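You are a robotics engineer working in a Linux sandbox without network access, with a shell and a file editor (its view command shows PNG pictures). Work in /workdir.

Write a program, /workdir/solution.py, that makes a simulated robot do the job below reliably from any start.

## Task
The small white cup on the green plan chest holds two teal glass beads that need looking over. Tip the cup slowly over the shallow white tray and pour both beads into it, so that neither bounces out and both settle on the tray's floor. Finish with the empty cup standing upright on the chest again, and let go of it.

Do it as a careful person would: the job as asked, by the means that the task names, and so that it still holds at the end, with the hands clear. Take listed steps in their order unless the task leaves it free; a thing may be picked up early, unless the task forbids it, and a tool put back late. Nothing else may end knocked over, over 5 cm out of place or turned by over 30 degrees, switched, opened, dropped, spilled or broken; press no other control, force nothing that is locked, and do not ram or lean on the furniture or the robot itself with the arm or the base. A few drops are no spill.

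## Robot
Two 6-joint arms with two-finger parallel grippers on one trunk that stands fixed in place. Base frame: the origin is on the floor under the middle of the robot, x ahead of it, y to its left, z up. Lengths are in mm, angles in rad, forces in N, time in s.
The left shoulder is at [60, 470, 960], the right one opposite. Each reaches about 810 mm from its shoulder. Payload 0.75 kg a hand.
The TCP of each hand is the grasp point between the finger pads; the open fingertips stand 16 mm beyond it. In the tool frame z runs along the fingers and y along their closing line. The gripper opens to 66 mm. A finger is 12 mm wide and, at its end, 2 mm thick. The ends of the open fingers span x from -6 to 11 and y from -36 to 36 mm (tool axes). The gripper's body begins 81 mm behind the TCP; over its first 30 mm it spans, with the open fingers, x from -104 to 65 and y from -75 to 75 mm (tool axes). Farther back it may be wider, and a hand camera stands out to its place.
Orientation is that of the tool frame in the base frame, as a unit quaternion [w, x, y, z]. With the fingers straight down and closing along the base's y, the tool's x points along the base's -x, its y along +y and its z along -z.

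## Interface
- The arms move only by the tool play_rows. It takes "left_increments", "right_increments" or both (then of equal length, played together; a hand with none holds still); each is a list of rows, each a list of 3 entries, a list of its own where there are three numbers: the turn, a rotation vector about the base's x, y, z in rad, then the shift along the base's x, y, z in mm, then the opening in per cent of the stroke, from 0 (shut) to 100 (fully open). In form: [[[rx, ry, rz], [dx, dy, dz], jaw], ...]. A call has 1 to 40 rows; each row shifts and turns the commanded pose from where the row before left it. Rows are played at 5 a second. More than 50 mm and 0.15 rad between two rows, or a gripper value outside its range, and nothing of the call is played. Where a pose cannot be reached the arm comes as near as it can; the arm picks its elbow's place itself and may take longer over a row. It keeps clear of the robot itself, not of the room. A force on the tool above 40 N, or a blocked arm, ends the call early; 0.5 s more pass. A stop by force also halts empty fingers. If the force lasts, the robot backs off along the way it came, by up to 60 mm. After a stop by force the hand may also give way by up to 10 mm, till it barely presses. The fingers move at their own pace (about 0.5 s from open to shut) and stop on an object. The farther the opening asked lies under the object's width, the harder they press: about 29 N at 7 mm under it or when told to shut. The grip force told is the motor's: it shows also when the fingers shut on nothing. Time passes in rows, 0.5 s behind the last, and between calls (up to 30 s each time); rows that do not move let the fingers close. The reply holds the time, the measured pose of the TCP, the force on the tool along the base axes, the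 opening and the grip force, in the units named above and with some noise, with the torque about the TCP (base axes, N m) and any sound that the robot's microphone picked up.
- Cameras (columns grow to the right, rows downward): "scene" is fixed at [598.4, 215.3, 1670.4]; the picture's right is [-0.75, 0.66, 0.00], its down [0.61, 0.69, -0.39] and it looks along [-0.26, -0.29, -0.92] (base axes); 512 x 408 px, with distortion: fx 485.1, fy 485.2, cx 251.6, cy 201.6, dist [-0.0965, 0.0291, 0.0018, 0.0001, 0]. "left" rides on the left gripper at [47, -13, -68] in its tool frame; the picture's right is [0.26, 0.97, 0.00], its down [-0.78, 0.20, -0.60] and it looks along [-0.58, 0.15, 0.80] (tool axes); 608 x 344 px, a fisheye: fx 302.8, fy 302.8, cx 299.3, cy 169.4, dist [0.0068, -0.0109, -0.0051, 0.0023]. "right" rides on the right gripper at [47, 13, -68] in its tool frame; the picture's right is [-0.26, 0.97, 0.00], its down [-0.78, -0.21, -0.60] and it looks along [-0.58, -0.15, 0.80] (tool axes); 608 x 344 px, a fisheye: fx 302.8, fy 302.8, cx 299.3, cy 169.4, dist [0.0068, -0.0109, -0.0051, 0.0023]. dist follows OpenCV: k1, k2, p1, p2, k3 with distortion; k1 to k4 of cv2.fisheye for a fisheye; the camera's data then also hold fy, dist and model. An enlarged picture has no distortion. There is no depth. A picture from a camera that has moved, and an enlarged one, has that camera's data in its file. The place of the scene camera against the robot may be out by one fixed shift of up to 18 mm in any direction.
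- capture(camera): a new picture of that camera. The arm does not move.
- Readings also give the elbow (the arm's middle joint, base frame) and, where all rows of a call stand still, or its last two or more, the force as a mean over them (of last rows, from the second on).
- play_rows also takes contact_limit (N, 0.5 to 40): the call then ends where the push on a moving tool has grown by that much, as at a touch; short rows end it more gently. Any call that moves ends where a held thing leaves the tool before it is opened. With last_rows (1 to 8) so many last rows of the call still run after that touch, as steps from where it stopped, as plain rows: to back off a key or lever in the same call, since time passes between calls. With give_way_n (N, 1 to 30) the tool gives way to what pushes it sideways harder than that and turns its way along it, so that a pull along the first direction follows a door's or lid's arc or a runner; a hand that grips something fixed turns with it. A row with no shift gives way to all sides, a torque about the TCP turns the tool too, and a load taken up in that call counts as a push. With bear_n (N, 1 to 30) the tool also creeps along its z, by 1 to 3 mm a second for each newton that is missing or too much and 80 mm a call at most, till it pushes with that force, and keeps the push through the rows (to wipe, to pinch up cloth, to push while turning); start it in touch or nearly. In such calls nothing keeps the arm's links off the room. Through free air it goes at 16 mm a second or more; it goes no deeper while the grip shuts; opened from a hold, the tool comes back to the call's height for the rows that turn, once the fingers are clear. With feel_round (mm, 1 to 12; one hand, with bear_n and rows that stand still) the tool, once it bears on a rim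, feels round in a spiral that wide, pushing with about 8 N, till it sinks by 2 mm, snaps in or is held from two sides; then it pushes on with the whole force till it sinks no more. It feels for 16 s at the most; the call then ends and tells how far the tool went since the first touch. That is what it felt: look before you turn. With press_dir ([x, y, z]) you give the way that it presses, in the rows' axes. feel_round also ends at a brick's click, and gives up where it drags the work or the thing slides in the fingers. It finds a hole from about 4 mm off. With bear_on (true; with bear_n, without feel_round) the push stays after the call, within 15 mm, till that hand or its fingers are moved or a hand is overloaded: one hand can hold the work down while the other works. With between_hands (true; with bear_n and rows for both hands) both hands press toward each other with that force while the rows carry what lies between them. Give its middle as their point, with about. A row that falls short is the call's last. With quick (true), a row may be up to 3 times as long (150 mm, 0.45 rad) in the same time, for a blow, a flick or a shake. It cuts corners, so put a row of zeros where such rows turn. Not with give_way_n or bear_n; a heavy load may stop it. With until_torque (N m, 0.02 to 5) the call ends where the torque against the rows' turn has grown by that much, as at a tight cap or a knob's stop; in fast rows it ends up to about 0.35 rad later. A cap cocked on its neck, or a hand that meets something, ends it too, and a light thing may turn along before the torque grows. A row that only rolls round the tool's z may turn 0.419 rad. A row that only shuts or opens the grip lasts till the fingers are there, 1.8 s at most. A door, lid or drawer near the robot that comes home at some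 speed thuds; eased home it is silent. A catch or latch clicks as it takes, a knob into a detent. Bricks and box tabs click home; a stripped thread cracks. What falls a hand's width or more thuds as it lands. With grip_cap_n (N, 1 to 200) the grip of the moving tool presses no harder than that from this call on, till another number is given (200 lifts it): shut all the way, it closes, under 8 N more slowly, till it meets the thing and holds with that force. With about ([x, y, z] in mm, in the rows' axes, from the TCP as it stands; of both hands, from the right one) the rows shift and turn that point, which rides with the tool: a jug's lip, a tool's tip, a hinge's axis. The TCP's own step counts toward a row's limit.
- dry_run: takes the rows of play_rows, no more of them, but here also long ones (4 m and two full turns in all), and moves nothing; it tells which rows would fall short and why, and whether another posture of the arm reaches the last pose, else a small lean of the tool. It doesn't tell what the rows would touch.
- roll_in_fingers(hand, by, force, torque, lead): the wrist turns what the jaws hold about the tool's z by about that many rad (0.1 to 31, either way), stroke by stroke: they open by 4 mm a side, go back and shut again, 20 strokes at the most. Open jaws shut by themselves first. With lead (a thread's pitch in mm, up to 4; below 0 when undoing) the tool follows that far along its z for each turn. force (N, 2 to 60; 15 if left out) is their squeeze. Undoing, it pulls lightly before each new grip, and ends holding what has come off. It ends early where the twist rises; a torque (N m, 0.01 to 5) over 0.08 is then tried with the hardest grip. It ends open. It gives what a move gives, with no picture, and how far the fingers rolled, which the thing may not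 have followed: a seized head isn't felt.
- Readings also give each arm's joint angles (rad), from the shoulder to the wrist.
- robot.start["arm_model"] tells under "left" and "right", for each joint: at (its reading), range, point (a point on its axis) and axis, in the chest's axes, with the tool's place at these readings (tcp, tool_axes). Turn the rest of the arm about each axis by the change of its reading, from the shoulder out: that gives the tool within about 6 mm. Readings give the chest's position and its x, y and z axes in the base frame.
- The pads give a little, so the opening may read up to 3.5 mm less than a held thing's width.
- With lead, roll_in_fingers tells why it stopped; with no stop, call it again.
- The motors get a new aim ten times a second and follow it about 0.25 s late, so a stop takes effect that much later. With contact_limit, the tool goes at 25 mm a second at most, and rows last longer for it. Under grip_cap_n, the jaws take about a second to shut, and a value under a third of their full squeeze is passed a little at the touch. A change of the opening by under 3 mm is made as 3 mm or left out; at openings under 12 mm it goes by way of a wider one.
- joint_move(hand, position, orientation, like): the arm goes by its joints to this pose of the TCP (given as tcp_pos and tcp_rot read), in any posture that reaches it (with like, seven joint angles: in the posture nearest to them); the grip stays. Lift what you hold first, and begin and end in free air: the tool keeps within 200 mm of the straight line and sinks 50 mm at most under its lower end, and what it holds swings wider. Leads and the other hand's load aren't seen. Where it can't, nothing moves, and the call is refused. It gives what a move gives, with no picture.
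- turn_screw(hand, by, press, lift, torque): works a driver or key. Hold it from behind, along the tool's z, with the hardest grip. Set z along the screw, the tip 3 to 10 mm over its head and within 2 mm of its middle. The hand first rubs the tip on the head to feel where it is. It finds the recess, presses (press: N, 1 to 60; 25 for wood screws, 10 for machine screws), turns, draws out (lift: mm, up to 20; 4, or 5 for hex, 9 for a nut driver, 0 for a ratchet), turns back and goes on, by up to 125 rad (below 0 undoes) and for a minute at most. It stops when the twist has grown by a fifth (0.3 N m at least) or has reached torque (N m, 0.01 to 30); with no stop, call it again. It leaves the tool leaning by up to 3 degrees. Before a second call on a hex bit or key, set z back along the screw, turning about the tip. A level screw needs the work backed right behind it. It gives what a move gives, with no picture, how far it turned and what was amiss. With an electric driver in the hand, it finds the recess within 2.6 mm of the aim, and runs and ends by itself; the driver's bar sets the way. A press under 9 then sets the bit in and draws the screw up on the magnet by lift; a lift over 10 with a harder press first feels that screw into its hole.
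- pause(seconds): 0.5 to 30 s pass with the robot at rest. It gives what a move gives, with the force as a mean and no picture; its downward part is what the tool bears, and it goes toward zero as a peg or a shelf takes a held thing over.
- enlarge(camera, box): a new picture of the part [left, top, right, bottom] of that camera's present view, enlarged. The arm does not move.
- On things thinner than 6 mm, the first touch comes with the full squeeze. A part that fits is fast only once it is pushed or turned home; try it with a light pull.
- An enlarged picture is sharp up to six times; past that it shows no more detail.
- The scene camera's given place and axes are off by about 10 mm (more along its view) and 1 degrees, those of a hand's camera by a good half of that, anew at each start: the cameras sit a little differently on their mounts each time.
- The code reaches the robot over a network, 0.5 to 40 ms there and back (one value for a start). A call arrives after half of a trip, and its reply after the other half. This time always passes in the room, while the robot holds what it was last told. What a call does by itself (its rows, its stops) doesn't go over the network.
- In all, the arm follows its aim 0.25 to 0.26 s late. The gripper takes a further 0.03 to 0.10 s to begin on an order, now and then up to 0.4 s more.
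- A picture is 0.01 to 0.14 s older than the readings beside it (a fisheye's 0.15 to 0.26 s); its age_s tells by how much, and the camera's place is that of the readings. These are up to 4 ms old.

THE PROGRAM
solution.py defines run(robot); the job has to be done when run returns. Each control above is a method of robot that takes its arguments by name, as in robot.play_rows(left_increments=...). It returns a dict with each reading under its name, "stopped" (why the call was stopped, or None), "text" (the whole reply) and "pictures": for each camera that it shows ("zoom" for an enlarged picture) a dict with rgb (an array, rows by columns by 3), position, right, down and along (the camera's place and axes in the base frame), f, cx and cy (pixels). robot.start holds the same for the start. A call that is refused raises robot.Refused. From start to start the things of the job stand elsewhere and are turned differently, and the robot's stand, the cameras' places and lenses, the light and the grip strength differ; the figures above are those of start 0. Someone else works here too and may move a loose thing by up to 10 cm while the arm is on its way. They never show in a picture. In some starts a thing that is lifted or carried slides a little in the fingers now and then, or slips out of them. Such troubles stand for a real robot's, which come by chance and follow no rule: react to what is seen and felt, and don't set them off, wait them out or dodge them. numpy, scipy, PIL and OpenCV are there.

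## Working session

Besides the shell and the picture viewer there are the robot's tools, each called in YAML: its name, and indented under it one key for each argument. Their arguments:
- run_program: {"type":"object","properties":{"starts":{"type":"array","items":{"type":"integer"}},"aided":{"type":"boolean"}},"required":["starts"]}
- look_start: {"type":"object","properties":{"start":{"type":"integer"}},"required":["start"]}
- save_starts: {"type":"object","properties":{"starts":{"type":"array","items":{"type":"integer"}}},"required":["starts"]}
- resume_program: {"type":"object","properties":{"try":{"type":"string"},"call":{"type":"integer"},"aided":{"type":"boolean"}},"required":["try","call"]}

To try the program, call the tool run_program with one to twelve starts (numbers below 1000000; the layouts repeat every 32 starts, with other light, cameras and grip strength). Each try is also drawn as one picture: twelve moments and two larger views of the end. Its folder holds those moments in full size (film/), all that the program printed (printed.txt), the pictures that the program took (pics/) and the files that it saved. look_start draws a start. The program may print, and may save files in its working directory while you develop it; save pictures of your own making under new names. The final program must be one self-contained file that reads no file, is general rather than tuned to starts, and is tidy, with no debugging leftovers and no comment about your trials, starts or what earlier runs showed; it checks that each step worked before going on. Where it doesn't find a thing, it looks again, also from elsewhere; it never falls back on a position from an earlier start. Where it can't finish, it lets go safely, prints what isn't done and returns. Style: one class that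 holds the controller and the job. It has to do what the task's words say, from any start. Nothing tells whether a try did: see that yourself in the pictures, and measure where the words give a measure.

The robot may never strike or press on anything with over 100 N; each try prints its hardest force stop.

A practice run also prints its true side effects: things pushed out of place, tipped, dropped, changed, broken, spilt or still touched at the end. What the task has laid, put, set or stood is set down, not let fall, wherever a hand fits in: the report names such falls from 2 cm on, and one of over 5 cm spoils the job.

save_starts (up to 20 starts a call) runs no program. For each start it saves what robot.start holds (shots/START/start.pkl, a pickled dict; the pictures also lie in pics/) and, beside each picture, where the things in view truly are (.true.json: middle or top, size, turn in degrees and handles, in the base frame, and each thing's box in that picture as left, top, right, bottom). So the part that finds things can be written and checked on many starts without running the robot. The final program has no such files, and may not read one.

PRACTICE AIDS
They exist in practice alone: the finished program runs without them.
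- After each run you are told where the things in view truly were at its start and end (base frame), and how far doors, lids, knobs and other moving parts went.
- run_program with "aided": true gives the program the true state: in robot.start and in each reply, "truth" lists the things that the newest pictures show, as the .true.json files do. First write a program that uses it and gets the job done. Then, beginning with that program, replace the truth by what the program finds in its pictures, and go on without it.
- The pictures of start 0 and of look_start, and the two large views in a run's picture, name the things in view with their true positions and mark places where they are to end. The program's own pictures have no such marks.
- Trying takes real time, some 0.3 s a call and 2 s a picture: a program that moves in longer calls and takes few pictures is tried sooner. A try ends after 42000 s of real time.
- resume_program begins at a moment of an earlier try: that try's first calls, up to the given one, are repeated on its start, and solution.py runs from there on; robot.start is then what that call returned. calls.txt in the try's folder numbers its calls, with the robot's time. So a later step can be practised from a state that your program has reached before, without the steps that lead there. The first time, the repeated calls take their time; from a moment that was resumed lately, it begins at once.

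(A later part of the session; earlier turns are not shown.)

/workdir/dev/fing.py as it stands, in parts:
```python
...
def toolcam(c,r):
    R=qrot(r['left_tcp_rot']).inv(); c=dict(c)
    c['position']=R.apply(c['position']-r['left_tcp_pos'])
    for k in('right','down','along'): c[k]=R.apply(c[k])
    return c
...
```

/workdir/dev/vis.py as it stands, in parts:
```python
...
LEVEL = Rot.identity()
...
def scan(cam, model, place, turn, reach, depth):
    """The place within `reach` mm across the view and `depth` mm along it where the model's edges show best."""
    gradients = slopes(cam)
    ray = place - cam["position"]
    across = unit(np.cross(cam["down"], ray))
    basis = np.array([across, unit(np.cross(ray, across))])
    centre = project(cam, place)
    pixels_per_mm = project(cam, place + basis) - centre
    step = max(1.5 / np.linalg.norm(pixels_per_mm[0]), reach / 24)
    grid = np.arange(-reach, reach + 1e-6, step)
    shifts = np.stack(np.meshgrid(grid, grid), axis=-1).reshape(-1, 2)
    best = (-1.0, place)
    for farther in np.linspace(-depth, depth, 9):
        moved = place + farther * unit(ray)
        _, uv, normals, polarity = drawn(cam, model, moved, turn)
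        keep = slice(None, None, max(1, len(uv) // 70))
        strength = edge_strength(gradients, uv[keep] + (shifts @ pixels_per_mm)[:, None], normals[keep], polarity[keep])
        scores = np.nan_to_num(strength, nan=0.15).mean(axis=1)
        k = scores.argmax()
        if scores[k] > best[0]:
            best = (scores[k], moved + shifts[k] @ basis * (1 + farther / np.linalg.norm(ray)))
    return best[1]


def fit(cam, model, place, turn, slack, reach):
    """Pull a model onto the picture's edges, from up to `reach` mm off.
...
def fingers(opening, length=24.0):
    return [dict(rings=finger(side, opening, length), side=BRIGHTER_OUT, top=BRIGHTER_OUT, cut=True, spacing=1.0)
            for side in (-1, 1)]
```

View /workdir/dev/m.png

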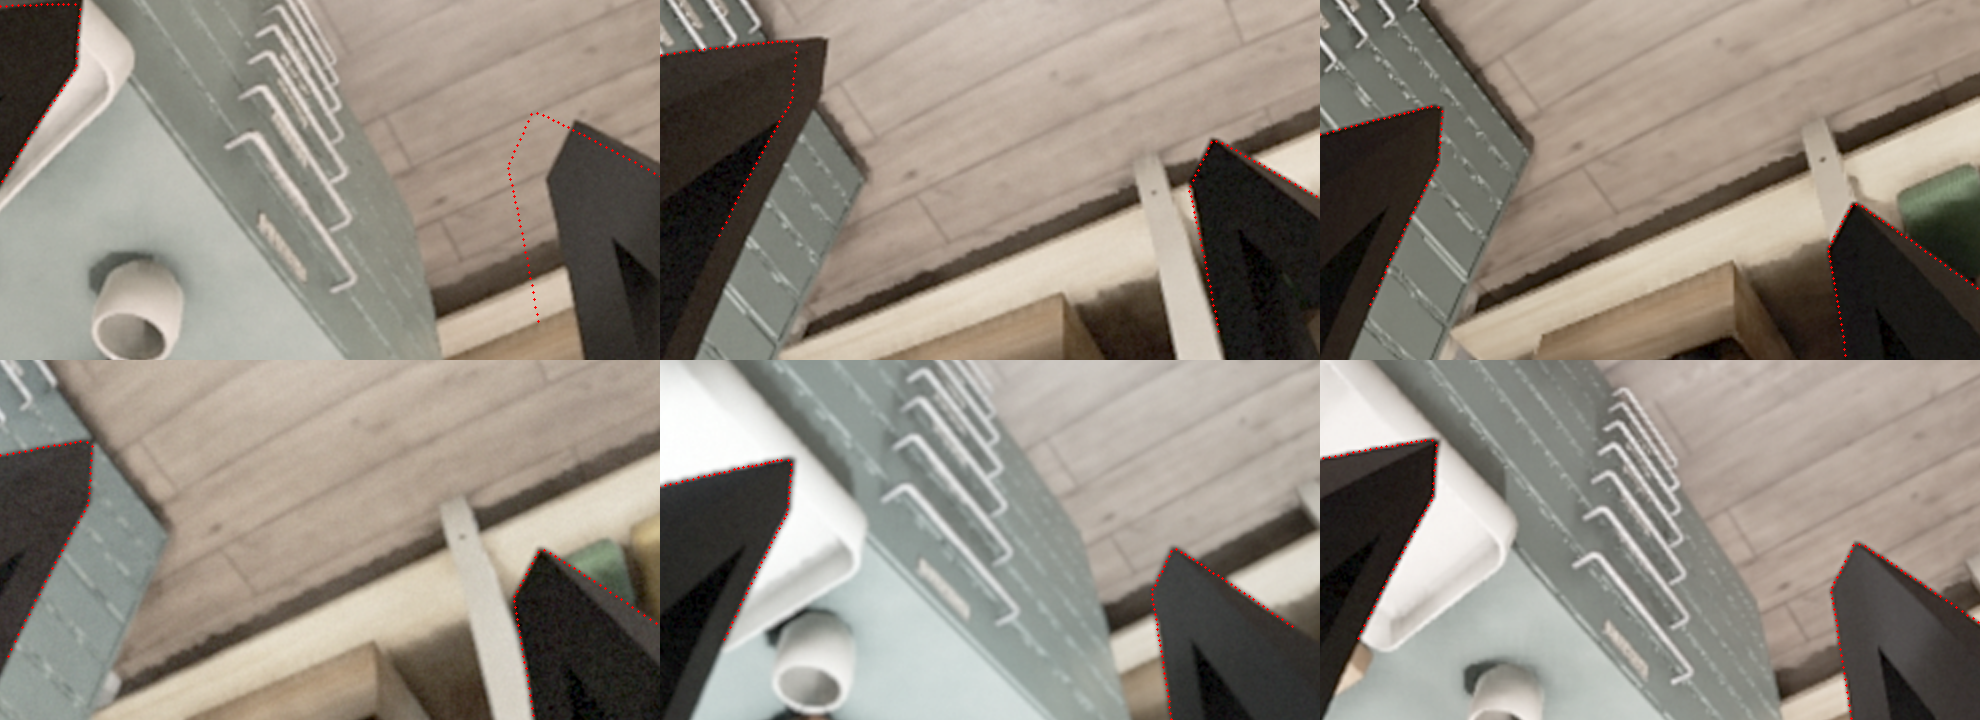

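```bash
cd /workdir; sed -i 's/FP = np.array.*/FP = np.array([1.2, .34, 8.6, .23, .3, .1, 1.8, .41])/; s/np.linspace(-depth, depth, 9)/np.linspace(-depth, depth, 15)/; s/reach \/ 24/reach \/ 30/' dev/vis.py
cat > dev/fing2.py <<'E'
import sys; sys.path.insert(0,'dev')
from fing import *
def one(c,w):
    m=fingers(w); p=scan(c,m,np.zeros(3),LEVEL,18,18); return fit(c,m,p,LEVEL,[10,10,10,.01,.01,.01],2.5)
t=time.time(); F=[one(c,66) for c in cams]; print(time.time()-t)
T=np.array([f[0] for f in F]); print(T.mean(0),T.std(0),T.min(0),T.max(0),np.array([f[2] for f in F]))
for f in sorted(glob.glob('runs/010_*/log.pkl')):
    L=pickle.load(open(f,'rb')); o=[]
    for i,(t,r) in enumerate(L):
        if t in('survey','P200','P150'):
            ps=L[i-1][1]; p,R,q,v=one(toolcam(r['pictures']['left'],ps),ps['left_gripper_width']); o.append((p+R.apply([3.7,0,16])-[3.7,0,16],round(q,2),ps['left_gripper_width']))
    print(*[f'{a} {b} {c} |' for a,b,c in o])
E
python3 dev/fing2.py
```

```text
26.08191680908203
[0.04 0.2  0.48] [5.09 3.4  5.08] [ -8.66  -6.72 -11.66] [14.84  6.28 11.93] [0.98 0.77 0.95 0.99 0.98 0.98 0.94 0.98 0.94 0.98 0.94 0.97 1.   0.94 0.98 0.97 0.9  0.91 0.93 0.98 0.94 0.98 0.96 0.95 0.96 0.96 0.93 1.   0.88 0.93 0.99
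 0.98]
[-5.77  4.02  0.5 ] 0.99 65.9 | [-7.6   4.04 -0.2 ] 0.99 35.9 | [-7.33  4.59 -0.04] 0.99 35.9 |
[10.69  3.04 -9.24] 1.0 66.0 | [ 11.66   0.7  -13.51] 0.84 36.0 | [10.03  3.43 -8.13] 0.91 36.0 |
[-1.95  1.39  3.4 ] 0.91 66.0 | [-3.46  1.01  3.18] 0.98 36.0 | [-3.53  1.71  3.23] 0.98 36.0 |
[ 2.31  2.01 -8.7 ] 0.99 66.0 | [ 0.72  1.75 -8.86] 0.99 36.0 | [ 0.84  2.83 -8.26] 0.98 36.0 |
[ 4.14 -0.55 -7.17] 0.99 66.0 | [ 3.19 -0.02 -6.99] 0.98 36.1 | [ 3.45  0.54 -6.92] 0.98 36.1 |
[-2.18 -0.66  0.5 ] 0.98 65.9 | [-3.26 -0.01  0.4 ] 0.98 36.0 | [-3.17  0.47  0.76] 0.98 36.0 |
```

```bash
cd /workdir; ls; ls dev runs; cat dev/base.py; cat dev/vis.py
```

```text
dev
pics
runs
shots
solution.py
start0
dev:
base.py
e.npy
fing.py
fing2.py
geo.py
ls.py
m.png
m2.png
mock.py
mont.py
prof.py
prof2.py
prof3.py
scenes0.png
scenes1.png
scenes2.png
scenes3.png
t.py
vis.py

runs:
002_start1
004_start23
005_start30
006_start7
007_start7
008_start25
009_start32
009_start33
009_start36
009_start43
009_start46
009_start51
009_start59
009_start63
010_start32
010_start33
010_start36
010_start43
010_start46
010_start63
import numpy as np, cv2, pickle, time
from scipy.spatial.transform import Rotation as Rot
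np.set_printoptions(precision=1, suppress=True, linewidth=160)

def tool_rot(az, pitch, roll=0.0):
    z=np.array([np.cos(az)*np.cos(pitch), np.sin(az)*np.cos(pitch), -np.sin(pitch)])
    y=np.array([-np.sin(az), np.cos(az), 0.0])
    return Rot.from_matrix(np.column_stack([np.cross(y,z),y,z]))*Rot.from_rotvec([0,0,roll])
def qrot(q): return Rot.from_quat([q[1],q[2],q[3],q[0]])
class B:
    def __init__(s, robot):
        s.r=robot; s.last=robot.start; s.jaw=100.0
        s.p,s.R=s.pose(); s.log=[]
    def pose(s): return np.array(s.last['left_tcp_pos'],float), qrot(s.last['left_tcp_rot'])
    def go(s,p,R,jaw=None,step=35,turn=0.12,hold=0,**kw):
        if jaw is not None: s.jaw=jaw
        p=np.array(p,float); d=p-s.p; w=(R*s.R.inv()).as_rotvec()
        n=int(max(1,np.ceil(np.linalg.norm(d)/step),np.ceil(np.linalg.norm(w)/turn)))
        rows=[[list(w/n),list(d/n),s.jaw]]*n+[[[0,0,0],[0,0,0],s.jaw]]*hold
        for i in range(0,len(rows),40):
            s.last=s.r.play_rows(left_increments=rows[i:i+40],**kw)
            if s.last['stopped']: print('STOP',s.last['stopped']); break
        s.p,s.R=p,R
        a,b=s.pose()
        print('t',s.last['clock'],'cmd',p,'err',a-p,'rot err',np.degrees((b*R.inv()).as_rotvec()),'F',s.last['left_force'],'w',s.last['left_gripper_width'],s.last['left_finger_force'],'q',s.last['left_joint angles'])
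    def snap(s,tag,cam,box=None):
        r=s.r.capture(camera=cam) if box is None else s.r.enlarge(camera=cam,box=[int(v) for v in box])
        s.log.append((tag,r)); return r
    def save(s): pickle.dump(s.log,open('log.pkl','wb'))
def project(c,P):
    P=np.atleast_2d(P)-c['position']; x,y,z=P@c['right'],P@c['down'],P@c['along']
    m=c.get('model')
    if m=='fisheye':
        r=np.hypot(x,y)+1e-9; t=np.arctan2(r,z); k=c['dist']
        td=t*(1+k[0]*t**2+k[1]*t**4+k[2]*t**6+k[3]*t**8); u,v=x*td/r,y*td/r
    else:
        u,v=x/z,y/z
        if m=='radial':
            k1,k2,p1,p2,k3=c['dist']; r2=u*u+v*v; g=1+k1*r2+k2*r2**2+k3*r2**3
            u,v=u*g+2*p1*u*v+p2*(r2+2*u*u), v*g+p1*(r2+2*v*v)+2*p2*u*v
    return np.stack([c['f']*u+c['cx'],c.get('fy',c['f'])*v+c['cy']],-1)
def truth(r,name):
    t=r['truth']; t=t['things'] if isinstance(t,dict) else t
    return [x for x in t if x['name']==name]
def boxat(c,P,hw,hh):
    H,W=c['rgb'].shape[:2]; u,v=project(c,P)[0]
    u=np.clip(u,hw,W-hw); v=np.clip(v,hh,H-hh)
    return [u-hw,v-hh,u+hw,v+hh]
SH=np.array([60,470,960.]);UP=np.hypot(300,60);FO=300.;HA=199.7;KINK=np.arctan2(60,300)
def ik(p,R,sign=1):
    w=np.array(p)-R.apply([0,0,HA])-SH; h=np.hypot(w[0],w[1]); D=np.linalg.norm(w)
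    if D>UP+FO-1: return None
    q1=-np.arctan2(w[1],w[0]); th=np.arctan2(h,w[2])
    a=np.arccos((UP**2+D*D-FO**2)/(2*UP*D)); b=np.arccos((FO**2+D*D-UP**2)/(2*FO*D))
    q2=th-a-KINK; q3=th+b-q2
    M=((Rot.from_euler('ZY',[-q1,q2+q3])).inv()*R).as_matrix()
    q5=sign*np.arccos(np.clip(M[2,2],-1,1))
    q4=-np.arctan2(sign*M[1,2],sign*M[0,2]); q6=-np.arctan2(sign*M[2,1],-sign*M[2,0])
    return np.array([q1,q2,0,q3,q4,q5,q6])
def wq(R): x,y,z,w=R.as_quat(); return [w,x,y,z]
def jm(b,p,R,sign=1):
    q=ik(p,R,sign); print('want',q.round(2).tolist())
    b.last=b.r.joint_move(hand='left',position=list(map(float,p)),orientation=wq(R),like=q.tolist())
    b.p,b.R=np.array(p,float),R; a,c=b.pose()
    print('JM t',b.last['clock'],b.last['stopped'],'err',a-p,np.degrees((c*R.inv()).as_rotvec()),b.last['left_joint angles'])
def dry(b,path):
    rows=[];p,R=b.p,b.R
    for a,c in path:
        rows.append([list((c*R.inv()).as_rotvec()),list(np.array(a,float)-p),b.jaw]); p,R=np.array(a,float),c
    r=b.r.dry_run(left_increments=rows); print('DRY',r['text']); return r
Z=np.array([0,0,1.])
def hdir(az): return np.array([np.cos(az),np.sin(az),0])
def pinch(top,az,gam,side=1,depth=14,t=7,lean=np.radians(16),r=25):
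    a=hdir(az); l=side*hdir(az+np.pi/2)
    n=np.cos(lean)*l+np.sin(lean)*Z; g=np.sin(lean)*l-np.cos(lean)*Z
    z=np.cos(gam)*g+np.sin(gam)*a; y=side*n; x=np.cross(y,z)
    return top+l*r+depth*g+t*a-6*x-16*z, Rot.from_matrix(np.column_stack([x,y,z]))
def settle(b,p,R,n=3,tol=1.0):
    for i in range(n):
        a,c=b.pose()
        if np.linalg.norm(a-p)<tol: break
        b.go(b.p+(p-a),R*c.inv()*b.R)
def fk(q):
    A=Rot.from_euler('ZY',[-q[0],q[1]+KINK]); Bm=Rot.from_euler('ZY',[-q[0],q[1]+q[3]]); R=Bm*Rot.from_euler('ZYZ',[-q[4],q[5],-q[6]])
    return SH+A.apply([0,0,UP])+Bm.apply([0,0,FO])+R.apply([0,0,HA]),R
CAM=np.array([47.5,-12.7,-67.2]); ALONG=np.array([-.577,.153,.802])
import cv2
import numpy as np
from scipy.spatial.transform import Rotation as Rot

X, Y, Z = np.eye(3)
LEVEL = Rot.identity()


def unit(v):
    return v / np.maximum(np.linalg.norm(v, axis=-1, keepdims=True), 1e-9)


def outline(half_x, half_y, radius, z):
    """Points round a level rectangle with round corners; a circle if all three are equal."""
    angle = (np.arange(48) + 0.5) * np.pi / 24
    c, s = np.cos(angle), np.sin(angle)
    return np.column_stack([np.sign(c) * (half_x - radius) + radius * c,
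                            np.sign(s) * (half_y - radius) + radius * s, np.full(48, z)])


def finger(side, opening, length):
    """The last `length` mm of a finger as two rings in the tool frame."""
    rings = []
    for back in (length, 0.0):
        low, high = -FP[0] - FP[1] * back, FP[2] + FP[3] * back
        inner, outer = opening / 2 + FP[4] + FP[5] * back, opening / 2 + FP[6] + FP[7] * back
        rings.append([[x, side * y, 16 - back] for x, y in ((low, inner), (high, inner), (high, outer), (low, outer))])
    return np.array(rings)

FP = np.array([1.2, .34, 8.6, .23, .3, .1, 1.8, .41])

CUP_HEIGHT, CUP_RADIUS, CUP_MOUTH = 64.0, 33.5, 25.9
TRAY_SIZE = np.array([220.0, 170.0, 50.0])
ANY, DARKER_OUT, BRIGHTER_OUT = 0, -1, 1
CUP = dict(side=ANY, top=DARKER_OUT, rings=np.array([outline(r, r, r, z) for r, z in ((21, -64), (31.3, -51), (33.5, -16.5), (29.3, 0))]),
           mouth=outline(CUP_MOUTH, CUP_MOUTH, CUP_MOUTH, 0))
TRAY = dict(side=ANY, top=DARKER_OUT, rings=np.array([outline(110 - d, 85 - d, 22 - d, z) for d, z in ((5, -50), (0, -42), (0, 0))]),
            mouth=outline(107, 82, 19, 0))


def project(cam, points):
    """Pixels of points, for the pinhole, radial and fisheye cameras."""
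    rel = np.asarray(points, float) - cam["position"]
    x, y, z = rel @ cam["right"], rel @ cam["down"], rel @ cam["along"]
    if cam.get("model") == "fisheye":
        r = np.hypot(x, y) + 1e-9
        t = np.minimum(np.arctan2(r, z), 1.5)
        gain = t * np.polyval(np.r_[cam["dist"][::-1], 1], t * t) / r
        u, v = x * gain, y * gain
    else:
        u, v = x / np.maximum(z, 1e-3), y / np.maximum(z, 1e-3)
        if cam.get("model") == "radial":
            k1, k2, p1, p2, k3 = cam["dist"]
            r2 = np.minimum(u * u + v * v, 1.2)
            gain = np.polyval([k3, k2, k1, 1], r2)
            u, v = (u * gain + 2 * p1 * u * v + p2 * (r2 + 2 * u * u),
                    v * gain + 2 * p2 * u * v + p1 * (r2 + 2 * v * v))
    return np.stack([cam["f"] * u + cam["cx"], cam.get("fy", cam["f"]) * v + cam["cy"]], axis=-1)


def sample(image, uv):
    """Values of an image at pixels, nan outside it."""
    flat = np.asarray(uv, np.float32).reshape(-1, uv.shape[-2], 2)
    values = cv2.remap(image, flat, None, cv2.INTER_LINEAR, borderValue=(np.nan,) * 4)
    return values.reshape(uv.shape[:-1] + image.shape[2:])


def tones(cam, blur=0.8):
    """Log brightness, greenness and blueness of a picture; nan where it is masked."""
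    r, g, b = np.moveaxis(np.log(cv2.GaussianBlur(cam["rgb"].astype(np.float32), (0, 0), blur) + 20), -1, 0)
    image = np.dstack([(r + g + b) / 3, 3 * (g - r), 1.5 * (b - g)])
    if "mask" in cam:
        image[cam["mask"]] = np.nan
    return image



def slopes(cam):
    """The gradients of the tones along the columns and the rows."""
    image = tones(cam)
    return np.gradient(image, axis=1), np.gradient(image, axis=0)


def edge_strength(gradients, uv, normals, polarity):
    """From 0 to 1, how well the picture shows an edge across `normals` at pixels `uv`; nan if hidden."""
    gx, gy = (sample(g, uv) for g in gradients)
    across = gx * normals[..., :1] + gy * normals[..., 1:]
    along = gy * normals[..., :1] - gx * normals[..., 1:]
    size = np.linalg.norm(across, axis=-1)
    size = np.maximum(size - np.linalg.norm(along, axis=-1), 0) * (polarity * across[..., 0] >= -0.25 * size)
    return size / (size + 0.04)


def contour(body, eye, spacing):
    """The edges of a convex body as seen from `eye` in its frame: points, tangents, inner points, polarities."""
    rings = body["rings"]
    ahead = np.roll(rings, -1, axis=1)
    middle = rings.mean(axis=(0, 1))
    centres = (rings[:-1] + rings[1:] + ahead[:-1] + ahead[1:]) / 4
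    normals = np.cross(ahead[1:] - rings[:-1], rings[1:] - ahead[:-1])
    normals *= np.sign(((centres - middle) * normals).sum(-1, keepdims=True))
    sides = ((eye - centres) * normals).sum(-1) > 0
    foot = sides[0] if body.get("cut") else np.full(rings.shape[1], eye[2] < rings[0, 0, 2])
    facing = np.vstack([foot, sides, np.full(rings.shape[1], eye[2] > rings[-1, 0, 2])])
    edges = [(rings[k, i], ahead[k, i], middle, body["top" if k == len(rings) - 1 else "side"])
             for k, i in np.argwhere(facing[1:] != facing[:-1])]
    edges += [(rings[k, i], rings[k + 1, i], middle, body["side"])
              for k, i in np.argwhere(sides != np.roll(sides, 1, axis=1))]
    if "mouth" in body and eye[2] > 4:
        edges += [(a, b, np.zeros(3), BRIGHTER_OUT) for a, b in zip(body["mouth"], np.roll(body["mouth"], -1, axis=0))]
    rows = []
    for a, b, inner, polarity in edges:
        n = max(1, round(np.linalg.norm(b - a) / spacing))
        rows += [np.r_[a + share * (b - a), unit(b - a), inner, polarity] for share in (np.arange(n) + 0.5) / n]
    return np.array(rows)


def drawn(cam, model, place, turn):
    """The contour of a model (a list of bodies) in a picture: body points, pixels, outward normals, polarities."""
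    eye = turn.inv().apply(cam["position"] - place)
    rows = np.vstack([contour(body, eye, body.get("spacing", 3.0)) for body in model])
    points = rows[:, :3]
    uv, further, inner = (project(cam, place + turn.apply(p)) for p in (points, points + 0.1 * rows[:, 3:6], rows[:, 6:9]))
    normals = unit(further - uv)[:, ::-1] * [1, -1]
    normals *= np.sign(((uv - inner) * normals).sum(-1, keepdims=True))
    return points, uv, normals, rows[:, 9]


def scan(cam, model, place, turn, reach, depth):
    """The place within `reach` mm across the view and `depth` mm along it where the model's edges show best."""
    gradients = slopes(cam)
    ray = place - cam["position"]
    across = unit(np.cross(cam["down"], ray))
    basis = np.array([across, unit(np.cross(ray, across))])
    centre = project(cam, place)
    pixels_per_mm = project(cam, place + basis) - centre
    step = max(1.5 / np.linalg.norm(pixels_per_mm[0]), reach / 30)
    grid = np.arange(-reach, reach + 1e-6, step)
    shifts = np.stack(np.meshgrid(grid, grid), axis=-1).reshape(-1, 2)
    best = (-1.0, place)
    for farther in np.linspace(-depth, depth, 15):
        moved = place + farther * unit(ray)
        _, uv, normals, polarity = drawn(cam, model, moved, turn)
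        keep = slice(None, None, max(1, len(uv) // 70))
        strength = edge_strength(gradients, uv[keep] + (shifts @ pixels_per_mm)[:, None], normals[keep], polarity[keep])
        scores = np.nan_to_num(strength, nan=0.15).mean(axis=1)
        k = scores.argmax()
        if scores[k] > best[0]:
            best = (scores[k], moved + shifts[k] @ basis * (1 + farther / np.linalg.norm(ray)))
    return best[1]


def fit(cam, model, place, turn, slack, reach):
    """Pull a model onto the picture's edges, from up to `reach` mm off.

    `slack` is how far it is expected to shift (mm) and turn (rad) along the base axes. Returns place, turn,
    the share of its visible contour that lies on edges, and the share that is visible.
    """
    gradients = slopes(cam)
    scale = cam["f"] / np.linalg.norm(place - cam["position"])
    slack, moved = np.maximum(slack, 1e-6), np.zeros(6)
    for span in np.geomspace(max(reach * scale, 2.5), max(0.6 * scale, 2.0), 7):
        points, uv, normals, polarity = drawn(cam, model, place, turn)
        offsets = np.linspace(-span, span, 2 * int(2 * span) + 1)
        strength = edge_strength(gradients, uv + offsets[:, None, None] * normals, normals, polarity)
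        visible = ~np.isnan(strength[len(offsets) // 2])
        strength = np.nan_to_num(strength)
        peak = (strength > np.roll(strength, 1, axis=0)) & (strength >= np.roll(strength, -1, axis=0))
        peak[[0, -1]] = False
        rated = peak * strength * np.exp(-0.5 * (offsets[:, None] / span) ** 2)
        k, i = rated.argmax(axis=0), np.arange(len(uv))
        found = visible & (rated[k, i] > 0.12)
        if found.sum() < 8:
            return place, turn, 0.0, visible.mean()
        before, top, after = (strength[(k + d) % len(offsets), i] for d in (-1, 0, 1))
        miss = offsets[k] + (offsets[1] - offsets[0]) * 0.5 * (after - before) / np.maximum(2 * top - before - after, 1e-6)
        arms = turn.apply(points)
        motions = [np.tile(axis, (len(arms), 1)) for axis in np.eye(3)] + [np.cross(axis, arms) for axis in np.eye(3)]
        jacobian = np.column_stack([((project(cam, place + arms + 1e-3 * m) - uv) * normals).sum(-1) * 1e3 for m in motions])
        change = np.zeros(6)
        for _ in range(6):
            weight = found * top / (1 + ((miss - jacobian @ change) / (0.3 * span)) ** 2) / (0.3 * span) ** 2
            change = np.linalg.solve(jacobian.T * weight @ jacobian + np.diag(slack ** -2.0),
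                                     jacobian.T * weight @ miss - moved / slack ** 2)
        moved += change
        place, turn = place + change[:3], Rot.from_rotvec(change[3:]) * turn
    on_edge = found & (top > 0.2) & (np.abs(miss - jacobian @ change) < 0.5 * span)
    return place, turn, on_edge.sum() / visible.sum(), visible.mean()


def fingers(opening, length=24.0):
    return [dict(rings=finger(side, opening, length), side=BRIGHTER_OUT, top=BRIGHTER_OUT, cut=True, spacing=1.0)
            for side in (-1, 1)]
```

```bash
cd /workdir; cat dev/mock.py dev/mont.py dev/fing.py; sed -n '/^def run/,$p' solution.py; cat shots/0/pics/*scene*.true.json | head -80
```

```text
import sys,pickle,json,runpy,os,numpy as np
from scipy.spatial.transform import Rotation as Rot
sys.path.insert(0,'/workdir/dev'); import base
class M:
    class Refused(Exception): pass
    def __init__(s,n):
        s.start=pickle.load(open(f'/workdir/shots/{n}/start.pkl','rb')); s.start['truth']=json.load(open(f'/workdir/shots/{n}/pics/000_scene.true.json'))['things']
        s.p=np.array(s.start['left_tcp_pos']); s.R=base.qrot(s.start['left_tcp_rot']); s.qs=[]
    def rep(s):
        r=dict(s.start); q=base.ik(s.p,s.R); s.qs.append(q); r.update({'left_tcp_pos':s.p.tolist(),'left_tcp_rot':base.wq(s.R),'left_joint angles':q.round(3).tolist()}); return r
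    def play_rows(s,left_increments=None,**k):
        for w,d,j in left_increments or []: s.p=s.p+d; s.R=Rot.from_rotvec(w)*s.R; s.rep()
        return s.rep()
    def joint_move(s,hand,position,orientation,like=None):
        if hand=='left': s.p=np.array(position); s.R=base.qrot(orientation)
        return s.rep()
    def capture(s,camera): return s.rep()
    def enlarge(s,camera,box): r=s.rep(); r['pictures']=dict(zoom=r['pictures'][camera]); return r
    def pause(s,**k): return s.rep()
os.chdir('/tmp')
for n in sys.argv[1:]:
    m=M(int(n)); runpy.run_path('/workdir/solution.py')['run'](m); q=np.degrees(m.qs); print(n,'min',q.min(0),'max',q.max(0))
import sys
from PIL import Image
out,cols=sys.argv[1],int(sys.argv[2]); ims=[Image.open(f).convert('RGB') for f in sys.argv[3:]]
w=max(i.width for i in ims);h=max(i.height for i in ims)
W=Image.new('RGB',(w*cols,h*((len(ims)+cols-1)//cols)))
for k,i in enumerate(ims): W.paste(i,(w*(k%cols),h*(k//cols)))
W.save(out)
import sys,glob,time; sys.path.insert(0,'dev')
import vis; from vis import *
from base import pickle,qrot
from scipy.optimize import least_squares
np.set_printoptions(precision=2,suppress=True,linewidth=160)
def toolcam(c,r):
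    R=qrot(r['left_tcp_rot']).inv(); c=dict(c)
    c['position']=R.apply(c['position']-r['left_tcp_pos'])
    for k in('right','down','along'): c[k]=R.apply(c[k])
    return c
cams=[]
for s in range(32):
    d=pickle.load(open(f'shots/{s}/start.pkl','rb')); cams.append(toolcam(d['pictures']['left'],d))
def draw(c,model,p,R,box,z=3):
    im=cv2.resize((255*(c['rgb']/255.)**.6).astype(np.uint8),None,fx=z,fy=z,interpolation=cv2.INTER_CUBIC)
    for u in drawn(c,model,p,R)[1]: cv2.circle(im,(int((u[0]+.5)*z),int((u[1]+.5)*z)),1,(255,0,0),-1)
    return im[box[1]*z:box[3]*z,box[0]*z:box[2]*z]
def allfit():
    out=[]
    for c in cams:
        m=fingers(66); p=scan(c,m,np.zeros(3),LEVEL,12,12)
        out.append(fit(c,m,p,LEVEL,[10,10,10,.01,.01,.01],2))
    return out
if __name__=='__main__':
  t=time.time(); F=allfit(); print(time.time()-t)
  for it in range(4):
    # shape refit
    obs=[]
    for c,(p,R,q,v) in zip(cams,F):
        pts,uv,n,pol=drawn(c,fingers(66),p,R); off=np.linspace(-5,5,41)
        st=np.nan_to_num(edge_strength(slopes(c),uv+off[:,None,None]*n,n,pol)); k=st.argmax(0); ok=st.max(0)>.4
        # barycentric description
        side=np.sign(pts[:,1]); back=16-pts[:,2]; FP=vis.FP
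        a=(pts[:,0]+FP[0]+FP[1]*back)/(FP[0]+FP[2]+(FP[1]+FP[3])*back); i0=33+FP[4]+FP[5]*back; b=(abs(pts[:,1])-i0)/(33+FP[6]+FP[7]*back-i0)
        obs.append((side[ok],back[ok],a[ok],b[ok],(uv+off[k][:,None]*n)[ok],n[ok],R))
    def res(x):
        FP=x[:8]; T=x[8:].reshape(-1,3); o=[]
        for c,t,(side,back,a,b,uv,n,R) in zip(cams,T,obs):
            P=np.c_[-(FP[0]+FP[1]*back)*(1-a)+a*(FP[2]+FP[3]*back), side*(33+(FP[4]+FP[5]*back)*(1-b)+b*(FP[6]+FP[7]*back)),16-back]
            o.append(((project(c,t+R.apply(P))-uv)*n).sum(1))
        return np.r_[np.concatenate(o),T.ravel()/3,(FP[0]-FP[2])*20,(FP[0]-6)*3,(FP[6]-FP[4]-2)*5,(FP[4]-.3)*5,(FP[5]-.05)*100,(FP[7]-.4)*100]
    r=least_squares(res,np.r_[vis.FP,np.array([f[0] for f in F]).ravel()],loss='soft_l1',f_scale=.5,max_nfev=8); vis.FP[:]=r.x[:8]; print(vis.FP,np.median(abs(r.fun)))
    F=allfit()
  T=np.array([f[0] for f in F]); print(T.mean(0),T.std(0),T.min(0),T.max(0),np.array([f[2] for f in F]))
  ims=[draw(cams[i],fingers(66),*F[i][:2],(130,50,460,230),2) for i in np.argsort([f[2] for f in F])[[0,1,2,10,20,30]]]
  cv2.imwrite('dev/m.png',np.vstack([np.hstack(ims[:3]),np.hstack(ims[3:])])[...,::-1])
def run(robot):
    buf=io.StringIO()
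    with contextlib.redirect_stdout(buf): work(robot)
    open('out.txt','w').write(buf.getvalue())
def work(robot):
    b=B(robot)
    sc=robot.start['pictures']['scene']; b.log.append(('start',robot.start))
    cup=np.array(truth(robot.start,'glazed cup')[0]['centre'])+[0,0,32]
    tray=np.array(truth(robot.start,'developing tray')[0]['centre'])
    def size(c,P,r): return min(c['f']*r/np.linalg.norm(P-c['position']),c['rgb'].shape[0]/2-1)
    def zoom(tag,c,name,P,r):
        h=size(c,P,r); b.log.append(('pose',b.last)); return b.snap(tag,name,boxat(c,P,h,h))
    def look(tag):
        b.log.append(('pose',b.last)); return b.snap(tag,'left')['pictures']['left']
    def mark(tag): b.log.append(('lag',(tag,ik(b.p,b.R),np.array(b.last['left_joint angles']))))
    zoom('scup',sc,'scene',cup-[0,0,25],80); zoom('stray',sc,'scene',tray,185)
    az=np.arctan2(cup[1]-470,cup[0]-60)
    R=tool_rot(az-.15,np.radians(80))
    jm(b,cup-hdir(az-.05)*170+[0,0,150],R); mark('survey')
    b.go(b.p,b.R,hold=1); c=look('survey')
    r=zoom('svcup',c,'left',cup-[0,0,25],80)
    t=truth(r,'glazed cup')
    if t: cup=np.array(t[0]['centre'])+[0,0,32]
    p,R=pinch(cup,az+np.radians(5),np.radians(45))
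    z=R.apply([0,0,1])
    b.go(p-z*70+[0,0,40],R); mark('A'); c=look('A')
    t=truth(b.log[-1][1],'glazed cup')
    if t: cup=np.array(t[0]['centre'])+[0,0,32]
    p,R=pinch(cup,az+np.radians(5),np.radians(45))
    b.go(p-z*25+[0,0,28],R,jaw=55); mark('B'); c=look('B'); zoom('Bz',c,'left',cup-[0,0,10],55)
    b.go(p-z*25+[0,0,80],R); q0=ik(b.p,b.R); mark('up')
    for sgn in (1,.7,.4,0,-.5,-1,-.7,-.4,0,.5,1):
        b.go(*fk(q0+sgn*np.array([.025,.05,0,-.04,.04,.04,.04]))); mark('j')
    T=np.r_[tray[:2],915]+25*hdir(np.radians(135))
    for a,pi,ro,z in ((-25,40,20,925),(-20,25,40,915),(-25,10,70,910),(-30,0,100,900),(-30,0,150,890),(-30,0,200,890)):
        T[2]=z; b.go(T,tool_rot(np.radians(a),np.radians(pi),np.radians(ro))); mark('pour%d'%ro)
        if ro in (20,150,200): look('P%d'%ro)
    b.save()
{"time_s": 0.0, "things": [{"name": "glazed cup", "centre": [629.0, 35.0, 808.0], "size": [67.0, 67.0, 64.0], "yaw": 45.0, "tilt": 0, "foot_top_z": [776.0, 840.0], "box": [162, 317, 202, 357]}, {"name": "developing tray", "centre": [503.0, -88.0, 801.0], "size": [220.0, 170.0, 50.0], "yaw": -134.0, "tilt": 0, "foot_top_z": [776.0, 826.0], "box": [142, 186, 242, 305]}, {"name": "barrel bead", "centre": [636.0, 42.0, 787.0], "size": [16.0, 16.0, 11.0], "yaw": 45.0, "tilt": 0, "foot_top_z": [782.0, 793.0], "box": [180, 340, 189, 349]}, {"name": "barrel bead", "centre": [623.0, 29.0, 787.0], "size": [16.0, 16.0, 11.0], "yaw": 45.0, "tilt": 0, "foot_top_z": [782.0, 793.0], "box": [181, 330, 190, 339]}, {"name": "light box power switch", "centre": [439.0, -283.0, 789.0], "handles": [[432.0, -276.0, 785.0]], "moves": "turns", "axis": [0.71, 0.71, 0.0], "pivot": [445.0, -290.0, 794.0], "now": -0.0, "shut_open": [0.0, 50.0], "box": [156, 156, 169, 164]}]}
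```

```bash
cd /workdir; ls runs/010_start32 runs/010_start32/pics; python -c "
import pickle
L=pickle.load(open('runs/010_start32/log.pkl','rb'))
for t,r in L:
    if t not in('pose','lag'): print(t,list(r.keys())[:30],{k:v['rgb'].shape for k,v in r['pictures'].items()})
"; python dev/mont.py dev/m.png 3 runs/010_start32/pics/*.png
```

```text
runs/010_start32:
calls.txt
film
film.png
log.pkl
out.txt
pics
printed.txt
solution.py

runs/010_start32/pics:
000_left.json
000_left.png
000_right.json
000_right.png
000_scene.json
000_scene.png
001_zoom.json
001_zoom.png
002_zoom.json
002_zoom.png
005_left.json
005_left.png
006_zoom.json
006_zoom.png
008_left.json
008_left.png
011_left.json
011_left.png
012_zoom.json
012_zoom.png
028_left.json
028_left.png
034_left.json
034_left.png
036_left.json
036_left.png
start ['stopped', 'text', 'clock', 'left_tcp_pos', 'left_tcp_rot', 'left_force', 'left_wrist_torque', 'left_gripper_width', 'left_finger_force', 'left_joint angles', 'left_elbow', 'right_tcp_pos', 'right_tcp_rot', 'right_force', 'right_wrist_torque', 'right_gripper_width', 'right_finger_force', 'right_joint angles', 'right_elbow', 'chest position', 'chest axes', 'truth', 'pictures', 'arm_model'] {'scene': (408, 512, 3), 'right': (344, 608, 3), 'left': (344, 608, 3)}
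scup ['stopped', 'text', '4.51 times; it has an f, cx and cy of its own', 'truth', 'pictures'] {'zoom': (410, 512, 3)}
stray ['stopped', 'text', '2.04 times; it has an f, cx and cy of its own', 'truth', 'pictures'] {'zoom': (410, 512, 3)}
survey ['stopped', 'text', 'taken', 'truth', 'pictures'] {'left': (344, 608, 3)}
svcup ['stopped', 'text', '3.87 times; it has an f, cx and cy of its own', 'truth', 'pictures'] {'zoom': (608, 608, 3)}
A ['stopped', 'text', 'taken', 'truth', 'pictures'] {'left': (344, 608, 3)}
B ['stopped', 'text', 'taken', 'truth', 'pictures'] {'left': (344, 608, 3)}
Bz ['stopped', 'text', '1.62 times; it has an f, cx and cy of its own', 'truth', 'pictures'] {'zoom': (608, 608, 3)}
P20 ['stopped', 'text', 'taken', 'truth', 'pictures'] {'left': (344, 608, 3)}
P150 ['stopped', 'text', 'taken', 'truth', 'pictures'] {'left': (344, 608, 3)}
P200 ['stopped', 'text', 'taken', 'truth', 'pictures'] {'left': (344, 608, 3)}
```

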